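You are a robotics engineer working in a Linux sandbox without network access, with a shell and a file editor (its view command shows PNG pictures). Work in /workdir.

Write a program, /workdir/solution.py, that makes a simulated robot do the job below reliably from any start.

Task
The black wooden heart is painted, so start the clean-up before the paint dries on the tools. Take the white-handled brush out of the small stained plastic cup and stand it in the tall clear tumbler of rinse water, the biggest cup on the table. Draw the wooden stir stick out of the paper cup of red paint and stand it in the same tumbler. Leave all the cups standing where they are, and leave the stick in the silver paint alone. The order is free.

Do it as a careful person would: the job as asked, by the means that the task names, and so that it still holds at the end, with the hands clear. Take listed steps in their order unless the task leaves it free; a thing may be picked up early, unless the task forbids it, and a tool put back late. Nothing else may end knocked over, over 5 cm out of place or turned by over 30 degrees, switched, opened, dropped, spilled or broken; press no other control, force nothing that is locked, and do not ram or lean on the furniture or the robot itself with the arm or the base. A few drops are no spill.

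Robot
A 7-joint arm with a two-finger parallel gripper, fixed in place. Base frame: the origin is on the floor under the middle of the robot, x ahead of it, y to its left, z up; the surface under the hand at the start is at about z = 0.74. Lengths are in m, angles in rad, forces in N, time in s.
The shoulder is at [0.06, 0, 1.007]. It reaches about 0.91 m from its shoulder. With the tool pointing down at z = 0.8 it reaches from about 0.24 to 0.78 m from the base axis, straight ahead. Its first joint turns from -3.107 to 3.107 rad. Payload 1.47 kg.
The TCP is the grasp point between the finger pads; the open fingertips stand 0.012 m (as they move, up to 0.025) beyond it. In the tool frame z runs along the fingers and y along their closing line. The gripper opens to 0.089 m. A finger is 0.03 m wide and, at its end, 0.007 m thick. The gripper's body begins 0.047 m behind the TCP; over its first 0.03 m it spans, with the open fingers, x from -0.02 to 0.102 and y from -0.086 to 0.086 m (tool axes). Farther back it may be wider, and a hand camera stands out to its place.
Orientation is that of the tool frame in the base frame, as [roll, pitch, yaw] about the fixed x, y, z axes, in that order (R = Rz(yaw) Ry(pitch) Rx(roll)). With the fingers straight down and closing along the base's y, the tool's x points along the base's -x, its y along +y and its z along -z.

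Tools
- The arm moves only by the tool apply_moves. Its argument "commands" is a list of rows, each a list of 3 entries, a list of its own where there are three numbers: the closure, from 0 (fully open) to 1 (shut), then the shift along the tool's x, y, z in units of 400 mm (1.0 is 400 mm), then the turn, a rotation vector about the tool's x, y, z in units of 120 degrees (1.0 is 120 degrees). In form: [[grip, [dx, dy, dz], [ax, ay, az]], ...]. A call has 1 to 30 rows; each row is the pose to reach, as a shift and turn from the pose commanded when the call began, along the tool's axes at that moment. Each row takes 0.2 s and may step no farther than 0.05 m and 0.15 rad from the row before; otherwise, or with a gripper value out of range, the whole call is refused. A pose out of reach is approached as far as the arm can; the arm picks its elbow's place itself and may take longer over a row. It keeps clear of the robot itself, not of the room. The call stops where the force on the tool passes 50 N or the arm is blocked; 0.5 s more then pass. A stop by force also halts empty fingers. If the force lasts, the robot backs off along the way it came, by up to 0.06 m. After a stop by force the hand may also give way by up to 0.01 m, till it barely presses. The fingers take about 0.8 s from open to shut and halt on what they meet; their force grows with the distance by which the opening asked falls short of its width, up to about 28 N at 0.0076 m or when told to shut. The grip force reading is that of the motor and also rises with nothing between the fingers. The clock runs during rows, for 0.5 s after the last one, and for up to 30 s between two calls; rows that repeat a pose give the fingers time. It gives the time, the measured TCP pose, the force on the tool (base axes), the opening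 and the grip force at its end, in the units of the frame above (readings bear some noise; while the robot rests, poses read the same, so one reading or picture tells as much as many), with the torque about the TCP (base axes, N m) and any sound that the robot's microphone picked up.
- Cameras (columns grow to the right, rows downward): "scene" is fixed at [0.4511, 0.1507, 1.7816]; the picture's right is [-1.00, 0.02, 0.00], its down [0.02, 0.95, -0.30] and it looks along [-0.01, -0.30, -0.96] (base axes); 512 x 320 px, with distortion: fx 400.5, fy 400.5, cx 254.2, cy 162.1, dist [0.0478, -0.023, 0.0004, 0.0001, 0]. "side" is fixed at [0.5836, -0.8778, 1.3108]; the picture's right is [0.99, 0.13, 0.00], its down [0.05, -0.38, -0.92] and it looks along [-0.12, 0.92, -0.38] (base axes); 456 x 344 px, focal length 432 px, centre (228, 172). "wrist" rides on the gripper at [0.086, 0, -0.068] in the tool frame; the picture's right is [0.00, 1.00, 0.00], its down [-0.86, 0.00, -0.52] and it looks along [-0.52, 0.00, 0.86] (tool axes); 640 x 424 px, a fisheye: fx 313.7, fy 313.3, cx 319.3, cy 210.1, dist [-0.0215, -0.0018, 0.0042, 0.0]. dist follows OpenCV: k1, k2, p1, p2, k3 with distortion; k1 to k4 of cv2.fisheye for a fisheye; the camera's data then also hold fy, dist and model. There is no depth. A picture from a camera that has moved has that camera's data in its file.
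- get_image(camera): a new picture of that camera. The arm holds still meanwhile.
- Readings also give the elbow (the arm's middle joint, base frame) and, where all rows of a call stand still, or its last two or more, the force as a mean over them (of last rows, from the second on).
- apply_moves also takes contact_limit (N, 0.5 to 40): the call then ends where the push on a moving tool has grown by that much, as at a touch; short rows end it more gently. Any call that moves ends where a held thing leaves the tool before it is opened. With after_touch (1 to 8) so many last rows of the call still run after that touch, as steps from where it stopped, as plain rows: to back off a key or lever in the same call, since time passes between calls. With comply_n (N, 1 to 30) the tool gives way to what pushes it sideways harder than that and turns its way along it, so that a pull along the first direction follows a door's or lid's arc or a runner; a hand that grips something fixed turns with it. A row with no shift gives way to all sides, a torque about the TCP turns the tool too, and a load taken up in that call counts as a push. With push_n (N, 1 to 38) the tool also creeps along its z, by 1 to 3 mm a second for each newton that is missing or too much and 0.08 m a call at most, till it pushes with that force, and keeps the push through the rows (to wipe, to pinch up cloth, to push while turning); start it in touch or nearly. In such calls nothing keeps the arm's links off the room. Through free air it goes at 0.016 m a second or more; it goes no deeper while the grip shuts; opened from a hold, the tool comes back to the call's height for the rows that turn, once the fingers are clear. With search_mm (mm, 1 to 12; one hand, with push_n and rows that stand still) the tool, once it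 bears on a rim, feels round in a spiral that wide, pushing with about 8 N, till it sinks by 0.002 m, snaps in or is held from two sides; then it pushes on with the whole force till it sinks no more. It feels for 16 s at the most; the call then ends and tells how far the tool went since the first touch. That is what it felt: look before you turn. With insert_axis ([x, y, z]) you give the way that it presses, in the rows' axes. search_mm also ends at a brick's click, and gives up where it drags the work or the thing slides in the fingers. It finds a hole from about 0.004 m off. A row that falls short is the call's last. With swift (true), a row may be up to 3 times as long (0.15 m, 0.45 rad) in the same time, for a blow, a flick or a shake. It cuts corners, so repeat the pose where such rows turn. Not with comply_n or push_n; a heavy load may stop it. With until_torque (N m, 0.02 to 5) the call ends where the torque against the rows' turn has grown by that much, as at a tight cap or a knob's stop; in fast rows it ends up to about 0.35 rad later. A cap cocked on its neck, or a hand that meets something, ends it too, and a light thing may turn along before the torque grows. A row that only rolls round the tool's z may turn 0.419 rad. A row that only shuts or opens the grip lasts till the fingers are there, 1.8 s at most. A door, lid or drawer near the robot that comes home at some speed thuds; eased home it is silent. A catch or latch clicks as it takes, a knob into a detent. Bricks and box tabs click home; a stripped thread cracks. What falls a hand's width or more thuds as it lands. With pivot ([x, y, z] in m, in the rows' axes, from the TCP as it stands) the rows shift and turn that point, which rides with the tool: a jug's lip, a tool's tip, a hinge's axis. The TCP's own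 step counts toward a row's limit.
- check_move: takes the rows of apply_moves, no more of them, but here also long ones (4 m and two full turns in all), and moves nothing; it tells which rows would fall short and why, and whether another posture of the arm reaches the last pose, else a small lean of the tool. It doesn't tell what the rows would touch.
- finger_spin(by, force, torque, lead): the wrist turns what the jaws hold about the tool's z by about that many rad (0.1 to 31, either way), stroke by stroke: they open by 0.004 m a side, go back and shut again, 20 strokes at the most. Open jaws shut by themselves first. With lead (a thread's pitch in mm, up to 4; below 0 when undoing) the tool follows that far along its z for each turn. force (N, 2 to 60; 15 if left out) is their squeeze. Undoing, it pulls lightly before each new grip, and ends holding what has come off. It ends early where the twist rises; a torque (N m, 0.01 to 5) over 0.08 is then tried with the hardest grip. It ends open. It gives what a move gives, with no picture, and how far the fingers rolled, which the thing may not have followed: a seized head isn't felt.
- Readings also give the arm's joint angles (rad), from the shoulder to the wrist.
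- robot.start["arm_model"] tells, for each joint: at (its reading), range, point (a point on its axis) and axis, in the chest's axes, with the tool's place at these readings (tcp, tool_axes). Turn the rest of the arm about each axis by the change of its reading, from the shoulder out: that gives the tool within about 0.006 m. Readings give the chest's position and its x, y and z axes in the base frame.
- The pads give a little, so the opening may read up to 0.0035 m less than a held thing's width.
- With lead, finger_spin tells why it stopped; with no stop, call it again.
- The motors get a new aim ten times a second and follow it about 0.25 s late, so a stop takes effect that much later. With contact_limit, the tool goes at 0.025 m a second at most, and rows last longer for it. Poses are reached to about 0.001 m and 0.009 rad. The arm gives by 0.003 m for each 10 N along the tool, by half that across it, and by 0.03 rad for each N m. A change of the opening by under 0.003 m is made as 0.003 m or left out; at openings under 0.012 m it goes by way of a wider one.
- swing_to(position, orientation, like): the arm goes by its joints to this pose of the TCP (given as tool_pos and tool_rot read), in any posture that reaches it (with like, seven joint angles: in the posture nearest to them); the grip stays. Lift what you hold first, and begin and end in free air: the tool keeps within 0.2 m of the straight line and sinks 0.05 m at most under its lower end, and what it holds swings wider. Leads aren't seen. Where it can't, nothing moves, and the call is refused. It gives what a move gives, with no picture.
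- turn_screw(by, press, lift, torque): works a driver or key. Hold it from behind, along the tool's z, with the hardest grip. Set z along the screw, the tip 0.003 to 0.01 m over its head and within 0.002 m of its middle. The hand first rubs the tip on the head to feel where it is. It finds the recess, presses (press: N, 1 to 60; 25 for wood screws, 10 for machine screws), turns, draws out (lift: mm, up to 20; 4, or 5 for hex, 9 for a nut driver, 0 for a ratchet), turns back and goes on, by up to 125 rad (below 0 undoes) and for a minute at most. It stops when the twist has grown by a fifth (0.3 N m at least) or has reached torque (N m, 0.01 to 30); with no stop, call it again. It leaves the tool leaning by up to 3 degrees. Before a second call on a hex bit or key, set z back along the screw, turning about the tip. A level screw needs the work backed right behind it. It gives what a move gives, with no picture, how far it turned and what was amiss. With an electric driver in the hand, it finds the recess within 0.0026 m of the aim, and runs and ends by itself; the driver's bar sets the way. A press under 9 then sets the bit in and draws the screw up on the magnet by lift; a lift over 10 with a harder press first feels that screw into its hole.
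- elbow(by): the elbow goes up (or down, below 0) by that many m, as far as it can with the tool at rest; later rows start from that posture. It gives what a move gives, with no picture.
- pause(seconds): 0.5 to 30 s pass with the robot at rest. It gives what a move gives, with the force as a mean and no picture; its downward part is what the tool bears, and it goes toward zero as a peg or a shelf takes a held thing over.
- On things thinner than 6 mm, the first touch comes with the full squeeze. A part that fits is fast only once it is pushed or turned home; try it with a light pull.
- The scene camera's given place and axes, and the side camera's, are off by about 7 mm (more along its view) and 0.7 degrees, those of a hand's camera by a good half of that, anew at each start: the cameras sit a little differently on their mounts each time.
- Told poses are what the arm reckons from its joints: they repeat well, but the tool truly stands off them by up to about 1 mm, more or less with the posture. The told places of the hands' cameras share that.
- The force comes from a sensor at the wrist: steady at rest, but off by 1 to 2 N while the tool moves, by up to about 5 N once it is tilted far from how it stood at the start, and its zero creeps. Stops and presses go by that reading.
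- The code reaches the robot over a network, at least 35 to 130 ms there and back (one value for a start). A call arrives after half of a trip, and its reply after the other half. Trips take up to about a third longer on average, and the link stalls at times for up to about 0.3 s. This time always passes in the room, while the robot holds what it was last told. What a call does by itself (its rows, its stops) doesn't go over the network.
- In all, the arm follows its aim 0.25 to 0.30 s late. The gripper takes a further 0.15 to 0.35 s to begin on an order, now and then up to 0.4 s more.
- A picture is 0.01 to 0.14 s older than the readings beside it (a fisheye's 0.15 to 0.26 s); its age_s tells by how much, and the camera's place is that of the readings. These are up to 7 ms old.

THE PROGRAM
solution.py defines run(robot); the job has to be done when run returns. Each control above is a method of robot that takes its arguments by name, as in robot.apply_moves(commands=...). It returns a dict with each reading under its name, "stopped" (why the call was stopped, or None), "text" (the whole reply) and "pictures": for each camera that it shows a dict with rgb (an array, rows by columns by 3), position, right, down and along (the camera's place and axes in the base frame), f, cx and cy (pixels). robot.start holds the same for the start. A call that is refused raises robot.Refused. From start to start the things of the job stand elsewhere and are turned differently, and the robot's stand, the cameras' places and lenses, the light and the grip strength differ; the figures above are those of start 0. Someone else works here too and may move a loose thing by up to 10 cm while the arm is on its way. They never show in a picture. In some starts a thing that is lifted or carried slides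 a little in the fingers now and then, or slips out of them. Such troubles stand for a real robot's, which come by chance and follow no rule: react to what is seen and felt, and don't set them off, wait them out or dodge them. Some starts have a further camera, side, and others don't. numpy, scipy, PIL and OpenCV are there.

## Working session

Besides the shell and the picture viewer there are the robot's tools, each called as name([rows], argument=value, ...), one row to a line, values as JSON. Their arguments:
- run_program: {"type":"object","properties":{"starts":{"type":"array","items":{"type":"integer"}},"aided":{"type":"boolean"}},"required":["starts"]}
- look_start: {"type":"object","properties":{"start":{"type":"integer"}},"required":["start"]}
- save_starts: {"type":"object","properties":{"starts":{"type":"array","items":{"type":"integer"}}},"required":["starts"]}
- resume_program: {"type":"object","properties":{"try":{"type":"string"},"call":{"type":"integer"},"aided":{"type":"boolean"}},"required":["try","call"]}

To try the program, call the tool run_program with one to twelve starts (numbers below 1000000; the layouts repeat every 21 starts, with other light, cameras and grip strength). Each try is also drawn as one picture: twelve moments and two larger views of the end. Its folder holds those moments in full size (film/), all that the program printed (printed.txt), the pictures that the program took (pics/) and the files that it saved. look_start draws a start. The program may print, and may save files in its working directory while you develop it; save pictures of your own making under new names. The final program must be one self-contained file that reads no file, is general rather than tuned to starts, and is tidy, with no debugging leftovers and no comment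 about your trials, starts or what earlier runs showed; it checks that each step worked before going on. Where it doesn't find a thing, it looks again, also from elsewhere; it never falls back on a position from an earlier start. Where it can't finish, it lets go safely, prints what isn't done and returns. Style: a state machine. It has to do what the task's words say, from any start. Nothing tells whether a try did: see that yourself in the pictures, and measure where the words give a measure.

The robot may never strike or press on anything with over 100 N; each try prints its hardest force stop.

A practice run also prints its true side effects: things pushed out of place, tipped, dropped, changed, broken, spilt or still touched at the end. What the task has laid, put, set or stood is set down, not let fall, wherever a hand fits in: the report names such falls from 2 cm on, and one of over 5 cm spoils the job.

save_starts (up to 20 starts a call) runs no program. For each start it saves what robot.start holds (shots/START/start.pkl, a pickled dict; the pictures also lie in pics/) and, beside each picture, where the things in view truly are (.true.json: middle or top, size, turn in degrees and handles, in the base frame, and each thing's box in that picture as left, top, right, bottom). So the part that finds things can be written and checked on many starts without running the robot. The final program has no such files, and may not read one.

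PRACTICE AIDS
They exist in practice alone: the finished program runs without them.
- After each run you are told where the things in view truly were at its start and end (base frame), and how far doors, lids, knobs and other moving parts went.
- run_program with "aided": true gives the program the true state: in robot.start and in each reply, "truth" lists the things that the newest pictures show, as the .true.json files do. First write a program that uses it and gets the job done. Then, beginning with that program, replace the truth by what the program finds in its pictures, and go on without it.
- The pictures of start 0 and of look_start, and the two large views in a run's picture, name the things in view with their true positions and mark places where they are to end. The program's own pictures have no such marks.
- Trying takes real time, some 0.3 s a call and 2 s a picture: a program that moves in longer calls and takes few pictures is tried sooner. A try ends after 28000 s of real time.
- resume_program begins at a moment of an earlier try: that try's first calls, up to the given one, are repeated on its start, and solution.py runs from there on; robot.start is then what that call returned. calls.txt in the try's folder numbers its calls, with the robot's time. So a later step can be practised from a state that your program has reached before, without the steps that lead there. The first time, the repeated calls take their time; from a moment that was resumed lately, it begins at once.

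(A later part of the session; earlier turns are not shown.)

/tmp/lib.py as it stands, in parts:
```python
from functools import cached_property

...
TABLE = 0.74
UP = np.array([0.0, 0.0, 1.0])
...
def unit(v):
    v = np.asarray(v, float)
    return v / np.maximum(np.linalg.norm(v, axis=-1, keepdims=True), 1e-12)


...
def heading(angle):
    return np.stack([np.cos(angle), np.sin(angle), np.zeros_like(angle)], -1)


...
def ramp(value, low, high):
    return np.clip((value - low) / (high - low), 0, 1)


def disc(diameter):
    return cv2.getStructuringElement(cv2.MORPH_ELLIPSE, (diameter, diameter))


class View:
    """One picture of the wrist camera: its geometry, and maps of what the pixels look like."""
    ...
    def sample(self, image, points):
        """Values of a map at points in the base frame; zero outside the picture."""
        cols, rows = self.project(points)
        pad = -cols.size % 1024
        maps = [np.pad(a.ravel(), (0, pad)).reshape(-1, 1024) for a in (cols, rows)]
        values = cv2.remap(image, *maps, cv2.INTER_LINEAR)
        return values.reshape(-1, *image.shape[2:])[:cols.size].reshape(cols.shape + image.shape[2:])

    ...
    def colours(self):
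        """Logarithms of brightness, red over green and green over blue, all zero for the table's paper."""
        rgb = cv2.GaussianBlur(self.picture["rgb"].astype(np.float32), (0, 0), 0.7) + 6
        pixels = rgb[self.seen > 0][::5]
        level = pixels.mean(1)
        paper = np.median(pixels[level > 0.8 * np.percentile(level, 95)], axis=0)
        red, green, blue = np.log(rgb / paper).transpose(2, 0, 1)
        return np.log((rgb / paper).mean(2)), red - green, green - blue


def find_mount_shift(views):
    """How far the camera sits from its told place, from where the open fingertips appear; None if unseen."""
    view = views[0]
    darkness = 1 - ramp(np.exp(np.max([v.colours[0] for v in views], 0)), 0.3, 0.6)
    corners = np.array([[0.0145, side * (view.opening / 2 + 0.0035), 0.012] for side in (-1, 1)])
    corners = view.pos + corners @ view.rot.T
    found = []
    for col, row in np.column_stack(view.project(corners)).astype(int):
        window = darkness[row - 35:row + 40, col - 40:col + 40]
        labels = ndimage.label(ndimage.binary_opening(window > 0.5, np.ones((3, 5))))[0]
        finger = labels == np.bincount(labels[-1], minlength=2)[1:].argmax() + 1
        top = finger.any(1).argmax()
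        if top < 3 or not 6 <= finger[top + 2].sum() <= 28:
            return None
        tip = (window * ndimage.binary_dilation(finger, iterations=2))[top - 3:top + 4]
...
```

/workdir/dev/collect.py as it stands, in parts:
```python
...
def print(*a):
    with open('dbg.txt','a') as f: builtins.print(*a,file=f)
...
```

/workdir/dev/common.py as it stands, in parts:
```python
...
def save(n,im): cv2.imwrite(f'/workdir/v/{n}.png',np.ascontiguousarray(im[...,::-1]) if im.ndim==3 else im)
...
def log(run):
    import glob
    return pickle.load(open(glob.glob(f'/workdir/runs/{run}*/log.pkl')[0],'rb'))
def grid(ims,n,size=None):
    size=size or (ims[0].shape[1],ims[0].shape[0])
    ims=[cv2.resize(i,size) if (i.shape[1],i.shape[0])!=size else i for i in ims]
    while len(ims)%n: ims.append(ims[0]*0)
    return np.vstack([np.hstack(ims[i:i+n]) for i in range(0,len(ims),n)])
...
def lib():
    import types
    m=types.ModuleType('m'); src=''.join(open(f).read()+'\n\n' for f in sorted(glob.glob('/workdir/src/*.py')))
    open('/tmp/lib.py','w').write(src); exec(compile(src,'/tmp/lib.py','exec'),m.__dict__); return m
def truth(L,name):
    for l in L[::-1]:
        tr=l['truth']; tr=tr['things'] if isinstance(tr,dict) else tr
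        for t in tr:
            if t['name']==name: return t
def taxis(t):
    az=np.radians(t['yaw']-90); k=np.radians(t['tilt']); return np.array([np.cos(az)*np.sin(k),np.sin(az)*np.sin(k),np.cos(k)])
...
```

View /workdir/v/e0.png

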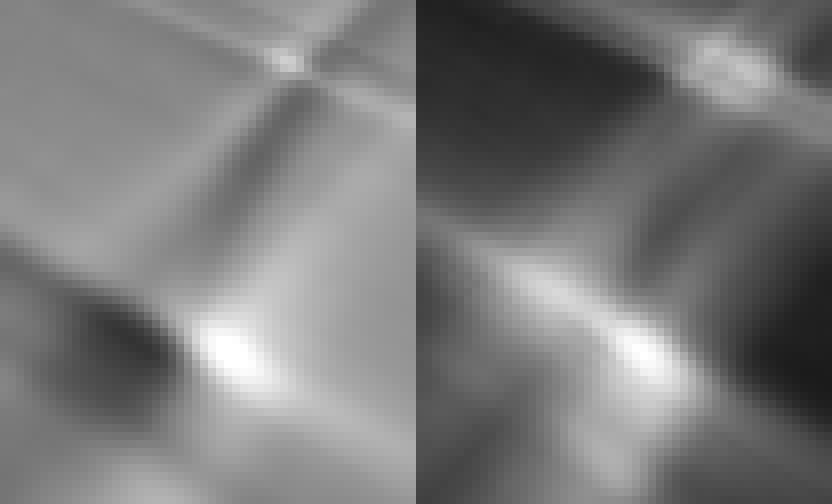

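```bash
cd /workdir; cat >> src/10_geom.py <<'E'
E
python3 - <<'E'
s=open('/workdir/src/30_view.py').read()
s=s.replace('''        return np.log((rgb / paper).mean(2)), red - green, green - blue
''','''        return np.log((rgb / paper).mean(2)), red - green, green - blue

    @cached_property
    def stick_maps(self):
        """Channels: how much a pixel looks like bare wood, 1, how much like red paint, and seen."""
        _, warm, yellow = self.colours
        wood = 1.5 * np.clip(np.minimum(warm, yellow), 0, 0.3) * (1 - ramp(np.maximum(warm, yellow), 0.5, 0.75))
        return np.dstack([wood, np.ones_like(wood), ramp(warm - np.maximum(yellow, 0), 0.15, 0.5), self.seen])

    @cached_property
    def brush_maps(self):
        """Channels: brightness, how much a pixel looks like the white handle, like the black neck, and seen."""
        light, warm, yellow = self.colours
        grey = 1 - ramp(np.hypot(warm, yellow), 0.2, 0.4)
        return np.dstack([np.maximum(light, -0.6), grey * ramp(light, -0.6, -0.25),
                          grey * ramp(-light, 0.35, 0.8), self.seen])
''')
open('/workdir/src/30_view.py','w').write(s)
E
cat > src/40_find.py <<'E'
@dataclass(frozen=True)
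class Kind:
    """A tool: a pale shaft from its top on, then a mark (paint or neck), measured from the top."""
    name: str
    length: float
    width: float
    shaft: float
    mark: tuple
    maps: str


STICK = Kind("stir stick", 0.114, 0.010, 0.059, (0.064, 0.090), "stick_maps")
BRUSH = Kind("brush", 0.160, 0.008, 0.091, (0.095, 0.114), "brush_maps")
RIM_RADIUS, RIM_HEIGHT, BOTTOM_RADIUS, BOTTOM_HEIGHT = 0.043, 0.110, 0.033, 0.004
WATER_RADIUS, WATER_HEIGHTS = 0.038, (0.026, 0.036, 0.046)
TALLEST = 0.19


@dataclass
class Rod:
    """Where a tool is: its top end and the direction from its foot to its top."""
    kind: Kind
    top: np.ndarray
    axis: np.ndarray
    score: float = 0.0

    def point(self, from_top):
        return self.top - np.multiply.outer(from_top, self.axis)

    foot = property(lambda self: self.point(self.kind.length))
    middle = property(lambda self: self.point(self.kind.length / 2))

    def transformed(self, pos, rot):
        return Rod(self.kind, pos + rot @ self.top, rot @ self.axis, self.score)


def soft(value, scale):
    value = np.maximum(value, 0)
    return value / (value + scale)


def rod_evidence(kind, view, tops, axes):
    """For many guesses of a tool: how well its shaft, mark and end show in a view, and how much is in view."""
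    along = np.r_[np.linspace(0.003, kind.shaft - 0.003, 12), np.linspace(*kind.mark, 4), -0.003, -0.007]
    across = np.array([-0.75, -0.25, 0, 0.25, 0.75]) * kind.width
    spine = tops[:, None] - along[:, None] * axes[:, None]
    sideways = unit(np.cross(axes, tops - view.eye))
    values = view.sample(getattr(view, kind.maps), spine[:, :, None] + across[:, None] * sideways[:, None, None])
    level, looks, mark, seen = np.moveaxis(values, -1, 0)
    seen = seen.min(2)
    inner = level[..., 1:4].mean(2)
    ridge = np.sqrt(soft(inner - level[..., 0], 0.08) * soft(inner - level[..., 4], 0.08)) * looks[..., 2] * seen
    shaft = ridge[:, :12].sum(1) / np.maximum(seen[:, :12].sum(1), 6)
    marked = (mark[:, 12:16, 1:4].mean(2) * seen[:, 12:16]).mean(1)
    return shaft, marked, ridge[:, 16:].mean(1), seen[:, :12].mean(1)


def rod_score(kind, views, tops, axes):
    """Agreement of the views with each guess, from 0 to about 0.8; it takes two views to score fully."""
    shaft, marked, beyond, seen = np.stack([rod_evidence(kind, v, tops, axes) for v in views], 1)
    weight = seen / np.maximum(seen.sum(0), 1.9)
    shaft, marked, beyond = ((part * weight).sum(0) for part in (shaft, marked, beyond))
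    sunk = np.maximum(TABLE - 0.008 - np.minimum(tops[:, 2], tops[:, 2] - kind.length * axes[:, 2]), 0)
    return (shaft - 0.25 * beyond) * (0.25 + 0.75 * marked) - 20 * sunk


def refine_rod(rod, views, spread=0.003, rounds=7):
    """Improve a guess by a random search that narrows round by round."""
    random = np.random.default_rng(0)
    half = rod.kind.shaft / 2
    middle, axis = rod.point(half), rod.axis
    for _ in range(rounds):
        middles = middle + spread * random.normal(size=(160, 3))
        axes = unit(axis + 0.7 * spread / half * random.normal(size=(160, 3)))
        middles[0], axes[0] = middle, axis
        scores = rod_score(rod.kind, views, middles + half * axes, axes)
        best = np.argsort(-scores)[:6]
        middle, axis, spread = middles[best].mean(0), unit(axes[best].mean(0)), 0.72 * spread
    return Rod(rod.kind, middle + half * axis, axis, scores[best].mean())


def lattice(area, step, heights):
    """Points over an area (x from, to, y from, to), indexed by x, y and height."""
    ticks = np.arange(area[0], area[1], step), np.arange(area[2], area[3], step), np.atleast_1d(heights)
    return np.stack(np.meshgrid(*ticks, indexing="ij"), -1).astype(np.float32)


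def around(point, reach):
    return point[0] - reach, point[0] + reach, point[1] - reach, point[1] + reach


def find_rods(kind, views, area):
    """Likely places of a tool in an area, best first: lines in space on which the views' ridges meet."""
    step = 0.0035
    points = lattice(area, step, np.arange(TABLE, TABLE + TALLEST, step))
    votes = count = 0
    for view in views:
        level, looks, _, seen = np.moveaxis(getattr(view, kind.maps), -1, 0)
        ridge = soft(cv2.morphologyEx(np.ascontiguousarray(level), cv2.MORPH_TOPHAT, disc(19)) - 0.03, 0.05) * looks
        values = view.sample(np.dstack([cv2.dilate(ridge, disc(3)) * seen, seen]), points)
        votes, count = votes + values[..., 0], count + values[..., 1]
    volume = votes / np.maximum(count, 2.3)
    smooth = ndimage.uniform_filter(volume, 2)
    seeds = np.argwhere((smooth == ndimage.maximum_filter(smooth, 5)) & (smooth > 0.15))
    seeds = seeds[np.argsort(-smooth[tuple(seeds.T)])[:300]]
    if not len(seeds):
        return []
    rise = np.linspace(0, 1, 420)
    directions = heading(2.39996 * np.arange(420)) * np.sqrt(1 - rise ** 2)[:, None] + np.outer(rise, UP)
    offsets = np.linspace(-0.4, 0.4, 11)[:, None] * kind.shaft / step * directions[:, None]
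    lines = ndimage.map_coordinates(volume, np.moveaxis(seeds[:, None, None] + offsets, -1, 0), order=1).mean(2)
    axes = directions[np.argsort(-lines, axis=1)[:, :2]]
    axes = np.concatenate([axes, -axes], 1)[:, :, None]
    tops = points[tuple(seeds.T)][:, None, None] + np.linspace(0.1, 0.9, 9)[:, None] * kind.shaft * axes
    tops, axes = tops.reshape(-1, 3), np.broadcast_to(axes, tops.shape).reshape(-1, 3)
    upright = axes[:, 2] > -0.5
    tops, axes = tops[upright], axes[upright]
    guesses = []
    for k in np.argsort(-rod_score(kind, views, tops, axes))[:200]:
        if len(guesses) < 8 and all(np.linalg.norm(tops[k] - g.top) > 0.015 for g in guesses):
            guesses.append(Rod(kind, tops[k], axes[k]))
    return sorted((refine_rod(g, views) for g in guesses), key=lambda rod: -rod.score)


def ring_votes(view, area, step, height, radius, signed):
    """For each centre in an area: how much of a level circle round it lies on an edge, and is in view."""
    values = view.sample(np.dstack([view.colours[0], view.seen]), lattice(area, step, TABLE + height)[:, :, 0])
    seen = cv2.erode(values[..., 1], disc(3))
    dx, dy = np.gradient(cv2.GaussianBlur(values[..., 0], (0, 0), 0.0008 / step), step)
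    strength = dx * dx + dy * dy + (12 if signed else 7) ** 2
    size = int(radius / step) + 5
    x, y = np.mgrid[-size:size + 1, -size:size + 1] * step
    ring = np.exp(-0.5 * ((np.hypot(x, y) - radius) / (0.0008 + 0.3 * step)) ** 2)
    ring /= ring.sum()
    angle = np.arctan2(y, x)
    if signed:
        pairs = (dx / np.sqrt(strength), np.cos(angle)), (dy / np.sqrt(strength), np.sin(angle))
    else:
        pairs = ((dx * dx - dy * dy) / strength, np.cos(2 * angle)), (2 * dx * dy / strength, np.sin(2 * angle))

    def spread(image, kernel):
        return cv2.filter2D((image * seen).astype(np.float32), -1, kernel * ring, borderType=cv2.BORDER_CONSTANT)

    return np.array([spread(*pairs[0]) + spread(*pairs[1]), spread(1, 1)])


def find_tumbler(views, area, step):
    """The foot of the tumbler, by its rim and the edge of its water, and a score from 0 to about 0.7."""
    def agreement(*ring):
        votes, count = sum(ring_votes(view, area, step, *ring) for view in views)
        return np.maximum(votes, 0) / np.maximum(count, 0.6 * min(len(views), 2.5))

    water = np.max([agreement(height, WATER_RADIUS, True) for height in WATER_HEIGHTS], 0)
    score = np.sqrt(agreement(RIM_HEIGHT, RIM_RADIUS, False) * water)
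    i, j = np.unravel_index(score.argmax(), score.shape)
    return np.array([area[0] + i * step, area[2] + j * step, TABLE]), float(score[i, j])
E
sed -i 's/^from functools import cached_property/from dataclasses import dataclass\nfrom functools import cached_property/' src/10_geom.py
python3 - <<'E'
s=open('/workdir/dev/common.py').read()
s=s.replace("open('/tmp/lib.py','w').write(src);","import sys; sys.modules['m']=m; open('/tmp/lib.py','w').write(src);")
open('/workdir/dev/common.py','w').write(s)
E
cat > dev/d.py <<'E'
from common import *
import time
m=lib()
for s in (2,17,4,9,11,14,16,20):
    L=log('006_start%d'%s)
    V=[m.View(l,*l['tool'],l['grip']) for l in L]
    sh=m.find_mount_shift(V[:4])
    V=[m.View(l,*l['tool'],l['grip'],sh) for l in L]
    A=(0.15,0.98,-0.8,0.4)
    for kind,name,idx in ((m.STICK,'red stir stick',4),(m.BRUSH,'art brush',7)):
        t=truth(L,name); u=taxis(t); c=np.array(t['centre']); top=c+u*t['size'][2]/2
        t0=time.time(); R=m.find_rods(kind,V[:4],A); t1=time.time()
        R2=m.find_rods(kind,V[idx:idx+3],m.around(c,0.12)); t2=time.time()
        f=lambda R:'%.2f %s %2.0f | 2nd %.2f'%(R[0].score,np.round((R[0].top-top)*1e3,1),np.degrees(np.arccos(R[0].axis@u)),max([r.score for r in R if np.linalg.norm(r.middle-c)>0.03]+[0]))
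        print(s,name[-5:],f(R),'||',f(R2),'%.1f %.1f'%(t1-t0,t2-t1))
    c=np.array(truth(L,'rinse cup')['centre']); t0=time.time()
    p,sc=m.find_tumbler(V[:4],A,0.002); t1=time.time()
    out=[m.find_tumbler(vs,m.around(c,0.16),0.001) for vs in (V[10:12],V[10:11],V[11:12])]
    other=m.find_tumbler(V[:4],(0.53,0.98,-0.8,0.4),0.002),m.find_tumbler(V[4:5],(0.53,0.98,-0.8,0.4),0.001)
    print(s,'  cup %.2f'%sc,(p-c)[:2]*1e3,[('%.2f'%o[1],((o[0]-c)[:2]*1e3).round().tolist()) for o in out],'other %.2f %.2f'%(other[0][1],other[1][1]),'%.1f'%(t1-t0))
E
cd dev; python3 d.py
```

```text
2 stick 0.65 [-2.9  0.9 -4.5]  3 | 2nd 0.29 || 0.69 [-2.3  5.8  3.1]  6 | 2nd 0.25 1.4 0.3
2 brush 0.59 [ 0.  -2.7 -2.7]  1 | 2nd 0.29 || 0.53 [-0.8 -1.3  3.1]  0 | 2nd 0.35 1.2 0.4
2   cup 0.59 [2. 1.] [('0.82', [0.0, 1.0]), ('0.83', [0.0, 1.0]), ('0.82', [1.0, 2.0])] other 0.34 0.38 0.5
17 stick 0.75 [-2.3  1.7 -5.3]  3 | 2nd 0.44 || 0.54 [ 3.  14.2  2.1] 16 | 2nd 0.24 1.3 0.3
17 brush 0.57 [ 0.1 -1.  -2.2]  1 | 2nd 0.26 || 0.31 [-105.1  -31.5   78.4] 72 | 2nd 0.31 1.1 0.4
17   cup 0.54 [2. 7.] [('0.80', [1.0, 1.0]), ('0.78', [1.0, 1.0]), ('0.82', [1.0, 1.0])] other 0.32 0.39 0.5
4 stick 0.68 [-1.6  4.3 -3.2]  3 | 2nd 0.38 || 0.46 [ 3.1 16.9  4.4] 21 | 2nd 0.24 1.3 0.4
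4 brush 0.50 [3.8 1.2 0.5]  1 | 2nd 0.35 || 0.61 [-0.1  0.6  2.2]  0 | 2nd 0.29 1.1 0.4
4   cup 0.33 [7. 7.] [('0.66', [1.0, 1.0]), ('0.63', [0.0, 0.0]), ('0.72', [2.0, 2.0])] other 0.31 0.34 0.5
9 stick 0.67 [-4.5  1.7 -3.7]  3 | 2nd 0.41 || 0.31 [-15.6  -5.9 -54.4] 71 | 2nd 0.30 1.3 0.3
9 brush 0.55 [-3.4 -2.5  0.8]  2 | 2nd 0.30 || 0.54 [ 0.  -0.7 -2.6]  0 | 2nd 0.21 1.1 0.4
9   cup 0.59 [ 0. -1.] [('0.78', [-1.0, 1.0]), ('0.81', [-2.0, 1.0]), ('0.80', [0.0, 1.0])] other 0.30 0.44 0.5
11 stick 0.67 [-3.5 -0.1 -4.7]  4 | 2nd 0.45 || 0.68 [ 2.  10.3  2.4] 11 | 2nd 0.39 1.3 0.4
11 brush 0.63 [-2.1 -6.  -0.7]  3 | 2nd 0.23 || 0.61 [ 0.1  0.2 -2.9]  1 | 2nd 0.20 1.1 0.4
11   cup 0.64 [ 1. -2.] [('0.77', [-1.0, -0.0]), ('0.79', [-2.0, -1.0]), ('0.77', [1.0, 3.0])] other 0.30 0.42 0.5
14 stick 0.69 [-2.1  2.  -3. ]  3 | 2nd 0.28 || 0.49 [ 4.  17.   4.8] 21 | 2nd 0.29 1.3 0.4
14 brush 0.66 [-0.9 -0.9  0.6]  1 | 2nd 0.30 || 0.63 [ 0.1 -0.8  2.2]  1 | 2nd 0.30 1.1 0.4
14   cup 0.55 [ 3. -0.] [('0.78', [-1.0, 0.0]), ('0.77', [-1.0, 0.0]), ('0.80', [0.0, 0.0])] other 0.31 0.42 0.5
16 stick 0.73 [-3.9  2.5 -4. ]  3 | 2nd 0.44 || 0.45 [ 4.1 19.5  5.3] 20 | 2nd 0.26 1.3 0.3
16 brush 0.56 [ 0.5 -1.2 -1.9]  2 | 2nd 0.26 || 0.62 [-0.2 -0.   1. ]  0 | 2nd 0.27 1.1 0.4
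16   cup 0.49 [1. 1.] [('0.74', [-1.0, 1.0]), ('0.75', [-3.0, 1.0]), ('0.80', [0.0, 1.0])] other 0.32 0.41 0.5
20 stick 0.63 [-2.8  1.2 -6.9]  3 | 2nd 0.40 || 0.71 [-2.1  3.9  3. ]  5 | 2nd 0.25 1.2 0.3
20 brush 0.57 [ 0.2 -1.5 -1.1]  1 | 2nd 0.31 || 0.63 [-0.2 -0.  -2.6]  0 | 2nd 0.25 1.1 0.4
20   cup 0.58 [ 0. -1.] [('0.76', [-2.0, 1.0]), ('0.78', [-4.0, 1.0]), ('0.82', [-1.0, 2.0])] other 0.32 0.42 0.5
```

```bash
cd /workdir; python3 - <<'E'
s=open('/workdir/src/30_view.py').read()
s=s.replace('''    @cached_property
    def stick_maps(self):''','''    @cached_property
    def bare(self):
        """1 on wide, even, pale stretches of the picture: the bare table."""
        light, warm, yellow = self.colours
        slope = np.hypot(*np.gradient(cv2.GaussianBlur(light, (0, 0), 1.1)))
        even = (slope < 0.013) & (light > -0.9) & (np.hypot(warm, yellow) < 0.3) & (self.seen > 0)
        labels = ndimage.label(cv2.morphologyEx(even.astype(np.uint8), cv2.MORPH_OPEN, disc(7)))[0]
        return ((np.bincount(labels.ravel()) > 5000)[labels] & (labels > 0)).astype(np.float32)

    @cached_property
    def stick_maps(self):''')
open('/workdir/src/30_view.py','w').write(s)
s=open('/workdir/src/40_find.py').read()
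s=s[:s.index('def ring_votes')]+'''def circle_votes(view, area, step, height, radius, water):
    """For each centre in an area: how much of a level circle round it lies on an edge, and is in view.

    The edge of the water is darker inside and has grey within it; the rim's may be of either kind.
    """
    maps = np.dstack([*view.colours, view.seen])
    light, warm, yellow, seen = np.moveaxis(view.sample(maps, lattice(area, step, TABLE + height)[:, :, 0]), -1, 0)
    seen = cv2.erode(np.ascontiguousarray(seen), disc(3))
    dx, dy = np.gradient(ndimage.gaussian_filter(light, 0.0008 / step), step)
    size = int(radius / step) + 5
    x, y = np.mgrid[-size:size + 1, -size:size + 1] * step
    distance, angle = np.hypot(x, y), np.arctan2(y, x)
    ring = np.exp(-0.5 * ((distance - radius) / (0.0008 + 0.3 * step)) ** 2)
    ring /= ring.sum()

    def total(image, kernel):
        return cv2.filter2D((image * seen).astype(np.float32), -1, kernel, borderType=cv2.BORDER_CONSTANT)

    if water:
        strength = np.sqrt(dx * dx + dy * dy + 12 ** 2)
        votes = total(dx / strength, ring * np.cos(angle)) + total(dy / strength, ring * np.sin(angle))
        grey = (np.hypot(warm, yellow) < 0.25) & (light > -1.1)
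        inside = (distance < radius) / np.sum(distance < radius)
        votes *= ramp(total(grey, inside) / (total(1, inside) + 1e-3), 0.5, 0.75)
    else:
        strength = dx * dx + dy * dy + 7 ** 2
        votes = (total((dx * dx - dy * dy) / strength, ring * np.cos(2 * angle))
                 + total(2 * dx * dy / strength, ring * np.sin(2 * angle)))
    return np.array([votes, total(1, ring)])


def find_tumblers(views, area, step):
    """Likely places of the tumbler's foot, by its rim and its water, best first, with scores up to about 0.8."""
    def agreement(*circle):
        votes, count = sum(circle_votes(view, area, step, *circle) for view in views)
        return np.maximum(votes, 0) / np.maximum(count, 0.55 * min(len(views), 3))

    water = np.max([agreement(height, WATER_RADIUS, True) for height in WATER_HEIGHTS], 0)
    score = np.sqrt(agreement(RIM_HEIGHT, RIM_RADIUS, False) * water)
    peaks = np.argwhere(score == ndimage.maximum_filter(score, int(0.08 / step)))
    peaks = peaks[np.argsort(-score[tuple(peaks.T)])[:3]]
    return [(np.array([area[0] + i * step, area[2] + j * step, TABLE]), float(score[i, j])) for i, j in peaks]


class Relief:
    """How high things may stand on the table: what no picture shows free counts as taken."""
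    STEP = 0.006

    def __init__(self, views):
        heights = np.arange(TABLE + 0.008, TABLE + TALLEST, self.STEP)
        points = lattice(WORKSPACE, self.STEP, heights)
        taken = sum(view.sample(view.bare, points) for view in views) < 0.99
        self.tops = np.where(taken, heights + self.STEP / 2, TABLE).max(2)

    def height(self, points):
        cells = (points[..., :2] - (WORKSPACE[0], WORKSPACE[2])) / self.STEP
        return ndimage.map_coordinates(self.tops, np.moveaxis(cells, -1, 0), order=1, cval=TABLE + TALLEST)
'''
s=s.replace("TALLEST = 0.19\n","TALLEST = 0.19\nWORKSPACE = (0.1, 1.0, -0.85, 0.85)\n")
open('/workdir/src/40_find.py','w').write(s)
E
cat > dev/d.py <<'E'
from common import *
import time
m=lib()
ims=[];bs=[]
for s in (2,17,4,9,11,14,16,20):
    L=log('006_start%d'%s)
    V=[m.View(l,*l['tool'],l['grip']) for l in L]
    sh=m.find_mount_shift(V[:4])
    V=[m.View(l,*l['tool'],l['grip'],sh) for l in L]
    t0=time.time(); R=m.Relief(V); t1=time.time()
    im=cv2.applyColorMap(((R.tops-0.74)/0.2*255).astype(np.uint8)[::-1,::-1][:,110:260],cv2.COLORMAP_TURBO)[...,::-1]
    ims.append(cv2.resize(im,None,fx=2.6,fy=2.6,interpolation=0))
    hs=[]
    for n in ('red paint tube','texture paste tube','pearl paint bottle','gold paint cup','rinse cup'):
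        c=np.array(truth(L,n)['centre']); hs.append(R.height(c+m.lattice((-.02,.02,-.02,.02),0.005,0)).max())
    c=np.array(truth(L,'rinse cup')['centre'])
    print(s,np.round(hs,3),'%.1f'%(t1-t0),[(round(sc,2),round(np.linalg.norm((p-c)[:2]),3)) for p,sc in m.find_tumblers(V[:4],m.WORKSPACE,0.002)],[round(m.find_tumblers([v],(0.53,0.98,-0.8,0.4),0.001)[0][1],2) for v in V[4:10]],[round(m.find_tumblers([v],m.around(c,0.16),0.001)[0][1],2) for v in V[10:]])
    if s in(2,4,11): bs.append((V[8].picture['rgb']*(1-0.5*V[8].bare[...,None]*np.array([1,0,1]))).astype(np.uint8))
save('e0',np.vstack([grid(ims,4),cv2.resize(np.hstack(bs),(1560,344))]))
E
cd dev; python3 d.py
```

```text
2 [0.931 0.931 0.863 0.837 0.931] 0.6 [(0.57, np.float64(0.002)), (0.26, np.float64(0.475)), (0.25, np.float64(0.611))] [0.32, 0.34, 0.49, 0.4, 0.43, 0.33] [0.83, 0.82]
17 [0.931 0.931 0.86  0.867 0.871] 0.6 [(0.51, np.float64(0.007)), (0.21, np.float64(0.437)), (0.19, np.float64(0.668))] [0.37, 0.38, 0.38, 0.44, 0.44, 0.31] [0.78, 0.82]
4 [0.931 0.931 0.871 0.849 0.931] 0.6 [(0.32, np.float64(0.01)), (0.21, np.float64(0.807)), (0.21, np.float64(0.372))] [0.34, 0.37, 0.39, 0.4, 0.43, 0.34] [0.63, 0.72]
9 [0.931 0.931 0.882 0.882 0.931] 0.6 [(0.58, np.float64(0.001)), (0.22, np.float64(0.598)), (0.2, np.float64(0.74))] [0.26, 0.38, 0.47, 0.4, 0.41, 0.37] [0.81, 0.8]
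11 [0.931 0.931 0.877 0.876 0.931] 0.6 [(0.61, np.float64(0.002)), (0.22, np.float64(0.547)), (0.2, np.float64(0.301))] [0.26, 0.42, 0.42, 0.39, 0.44, 0.37] [0.79, 0.77]
14 [0.931 0.931 0.863 0.838 0.917] 0.6 [(0.55, np.float64(0.003)), (0.26, np.float64(0.344)), (0.25, np.float64(0.458))] [0.35, 0.36, 0.48, 0.42, 0.51, 0.36] [0.77, 0.8]
16 [0.931 0.931 0.86  0.838 0.882] 0.6 [(0.46, np.float64(0.001)), (0.24, np.float64(0.724)), (0.23, np.float64(0.532))] [0.38, 0.35, 0.41, 0.42, 0.46, 0.34] [0.75, 0.8]
20 [0.931 0.931 0.876 0.877 0.931] 0.6 [(0.55, np.float64(0.001)), (0.23, np.float64(0.562)), (0.21, np.float64(0.31))] [0.26, 0.43, 0.44, 0.39, 0.44, 0.42] [0.78, 0.82]
```

View /workdir/v/e0.png

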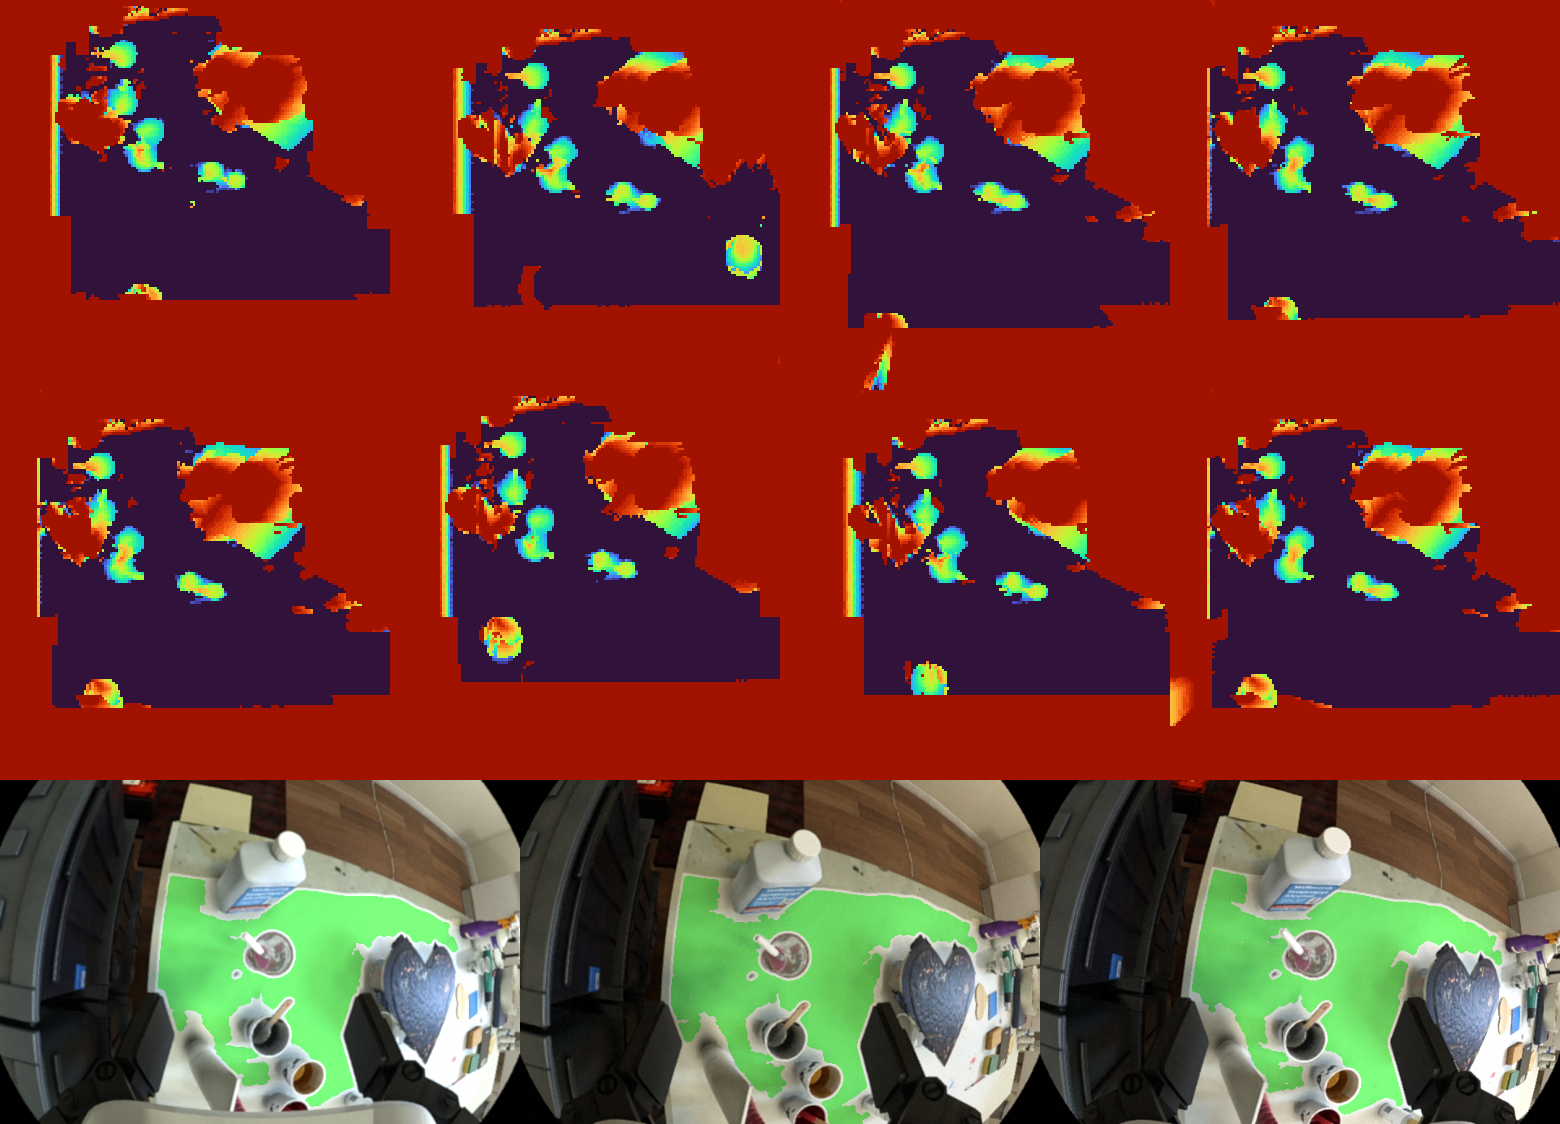

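```bash
cd /workdir && ls . src dev runs && cat src/10_geom.py src/20_arm.py
```

```text
.:
dev
pics
runs
shots
solution.py
src
start0
v

dev:
a.py
b.py
base.py
c.py
collect.py
common.py
d.py

runs:
003_start0
004_start0
004_start2
005_start1
005_start10
005_start17
005_start19
005_start3
005_start4
005_start5
005_start6
005_start7
005_start8
006_start11
006_start14
006_start16
006_start17
006_start2
006_start20
006_start4
006_start9

src:
10_geom.py
20_arm.py
30_view.py
40_find.py
from dataclasses import dataclass
from functools import cached_property

import cv2
import numpy as np
from scipy import ndimage, optimize
from scipy.spatial.transform import Rotation

TABLE = 0.74
UP = np.array([0.0, 0.0, 1.0])
OPEN_WIDTH = 0.089
CAMERA_IN_TOOL = np.array([0.086, 0.0, -0.068])
CAMERA_LEAN = np.arctan2(0.52, 0.86)


def unit(v):
    v = np.asarray(v, float)
    return v / np.maximum(np.linalg.norm(v, axis=-1, keepdims=True), 1e-12)


def turn(axis, angle):
    return Rotation.from_rotvec(np.asarray(axis, float) * angle).as_matrix()


def frame(z, x_hint):
    """Rotation matrix with the given z axis and its x axis as near to x_hint as can be."""
    z = unit(z)
    x = unit(x_hint - z * np.dot(x_hint, z))
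    return np.column_stack([x, np.cross(z, x), z])


def heading(angle):
    return np.stack([np.cos(angle), np.sin(angle), np.zeros_like(angle)], -1)


def angle_between(rot_a, rot_b):
    return np.arccos(np.clip((np.sum(rot_a * rot_b) - 1) / 2, -1, 1))


def camera_pose(eye, target):
    """Tool pose that puts the wrist camera at eye, aimed at target, on the hand's far side."""
    rot = frame(np.subtract(target, eye), unit(np.multiply(eye, [1, 1, 0]))) @ turn([0, 1, 0], CAMERA_LEAN)
    return eye - rot @ CAMERA_IN_TOOL, rot


class Kinematics:
    """The arm's chain, built from the model that the robot gives of itself."""

    def __init__(self, start):
        model = start["arm_model"]
        chest, axes = np.array(start["chest position"]), np.array(start["chest axes"]).T
        self.at = np.array(model["at"])
        self.low, self.high = np.array(model["range"]).T
        self.points = np.array(model["point"]) @ axes.T + chest
        self.axes = unit(np.array(model["axis"]) @ axes.T)
        self.tcp = axes @ model["tcp"] + chest
        self.tool = Rotation.from_matrix(axes @ np.array(model["tool_axes"]).T).as_matrix()

    def forward(self, q):
        """TCP position and rotation, and each joint's point and axis."""
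        steps = Rotation.from_rotvec(self.axes * (q - self.at)[:, None]).as_matrix()
        rot, shift, points, axes = np.eye(3), np.zeros(3), [], []
        for point, axis, step in zip(self.points, self.axes, steps):
            points.append(rot @ point + shift)
            axes.append(rot @ axis)
            rot = rot @ step
            shift = points[-1] - rot @ point
        return rot @ self.tcp + shift, rot @ self.tool, np.array(points), np.array(axes)

    def solve(self, pos, rot, q, margin=0.08):
        """Joint angles for a pose, reached from q with the elbow drawn upward; None if out of reach."""
        q = np.array(q, float)
        for _ in range(40):
            p, r, points, axes = self.forward(q)
            error = np.r_[pos - p, 0.3 * Rotation.from_matrix(rot @ r.T).as_rotvec()]
            if np.linalg.norm(error) < 5e-4:
                return q
            jacobian = np.vstack([np.cross(axes, p - points).T, 0.3 * axes.T])
            inverse = jacobian.T @ np.linalg.inv(jacobian @ jacobian.T + 2e-4 * np.eye(6))
            pull = np.array([0, 0, -2 * min(np.linalg.norm(error), 0.1) * q[2], 0, 0, 0, 0])
            step = inverse @ error + pull - inverse @ (jacobian @ pull)
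            q = np.clip(q + step / max(1, np.abs(step).max() / 0.4), self.low + margin, self.high - margin)
        return None

    def posture(self, pos, rot):
        """An upright posture for a pose, well inside the joints' ranges; None if there is none."""
        wrist = pos - 0.25 * rot[:, 2]
        q = np.array([np.arctan2(wrist[1], wrist[0] - self.points[0][0]), 0, 0, 1.8, 0, 1.2, 0])
        twist = self.forward(q)[1].T @ rot
        q[6] = np.clip(np.arctan2(twist[1, 0] - twist[0, 1], twist[0, 0] + twist[1, 1]), -2.7, 2.7)
        return self.solve(pos, rot, q, margin=0.2)
class Arm:
    """Moves of the tool in the base frame, each checked against the readings."""

    def __init__(self, robot):
        self.robot = robot
        self.reading = robot.start
        self.kin = Kinematics(robot.start)
        self.closure = 1 - self.width / OPEN_WIDTH

    pos = property(lambda self: np.array(self.reading["tool_pos"], float))
    rot = property(lambda self: Rotation.from_euler("xyz", self.reading["tool_rot"]).as_matrix())
    joints = property(lambda self: np.array(self.reading["joint angles"], float))
    width = property(lambda self: self.reading["grip_width"])

    def row(self, pos, rot):
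        shift = self.rot.T @ (pos - self.pos) / 0.4
        spin = Rotation.from_matrix(self.rot.T @ rot).as_rotvec() / np.radians(120)
        return [float(np.clip(self.closure, 0, 1)), shift.tolist(), spin.tolist()]

    def is_at(self, pos, rot):
        return np.linalg.norm(self.pos - pos) < 0.005 and angle_between(self.rot, rot) < 0.04

    def move(self, poses, step=0.04, **options):
        """Go through the poses in straight lines; True if the last one is reached."""
        path = between((self.pos, self.rot), poses, step, 0.12)
        for first in range(0, len(path), 30):
            part = path[first:first + 30]
            self.reading = self.robot.apply_moves(commands=[self.row(*pose) for pose in part], **options)
            if self.reading["stopped"] or not self.is_at(*part[-1]):
                return False
        return True

    def can_move(self, poses):
        reply = self.robot.check_move(commands=[self.row(*pose) for pose in poses])
        return "would fall short" not in reply

    def swing(self, pos, rot, like=None):
        """Go by the joints through free air into an upright posture; True if the pose is reached."""
        like = self.kin.posture(pos, rot) if like is None else like
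        if like is None:
            return False
        try:
            self.reading = self.robot.swing_to(position=np.asarray(pos).tolist(), like=like.tolist(),
                                               orientation=Rotation.from_matrix(rot).as_euler("xyz").tolist())
        except self.robot.Refused:
            return False
        return self.is_at(pos, rot)

    def set_opening(self, width):
        self.closure = 1 - width / OPEN_WIDTH
        self.reading = self.robot.apply_moves(commands=[self.row(self.pos, self.rot)] * 2)


def between(start, poses, step, turn_step):
    """The way from start through the poses, cut into short steps."""
    path, (p0, r0) = [], start
    for p1, r1 in poses:
        spin = Rotation.from_matrix(r0.T @ r1).as_rotvec()
        n = int(max(1, np.ceil(np.linalg.norm(p1 - p0) / step), np.ceil(np.linalg.norm(spin) / turn_step)))
        path += [(p0 + (p1 - p0) * k / n, r0 @ turn(spin, k / n)) for k in range(1, n + 1)]
        p0, r0 = p1, r1
    return path
```

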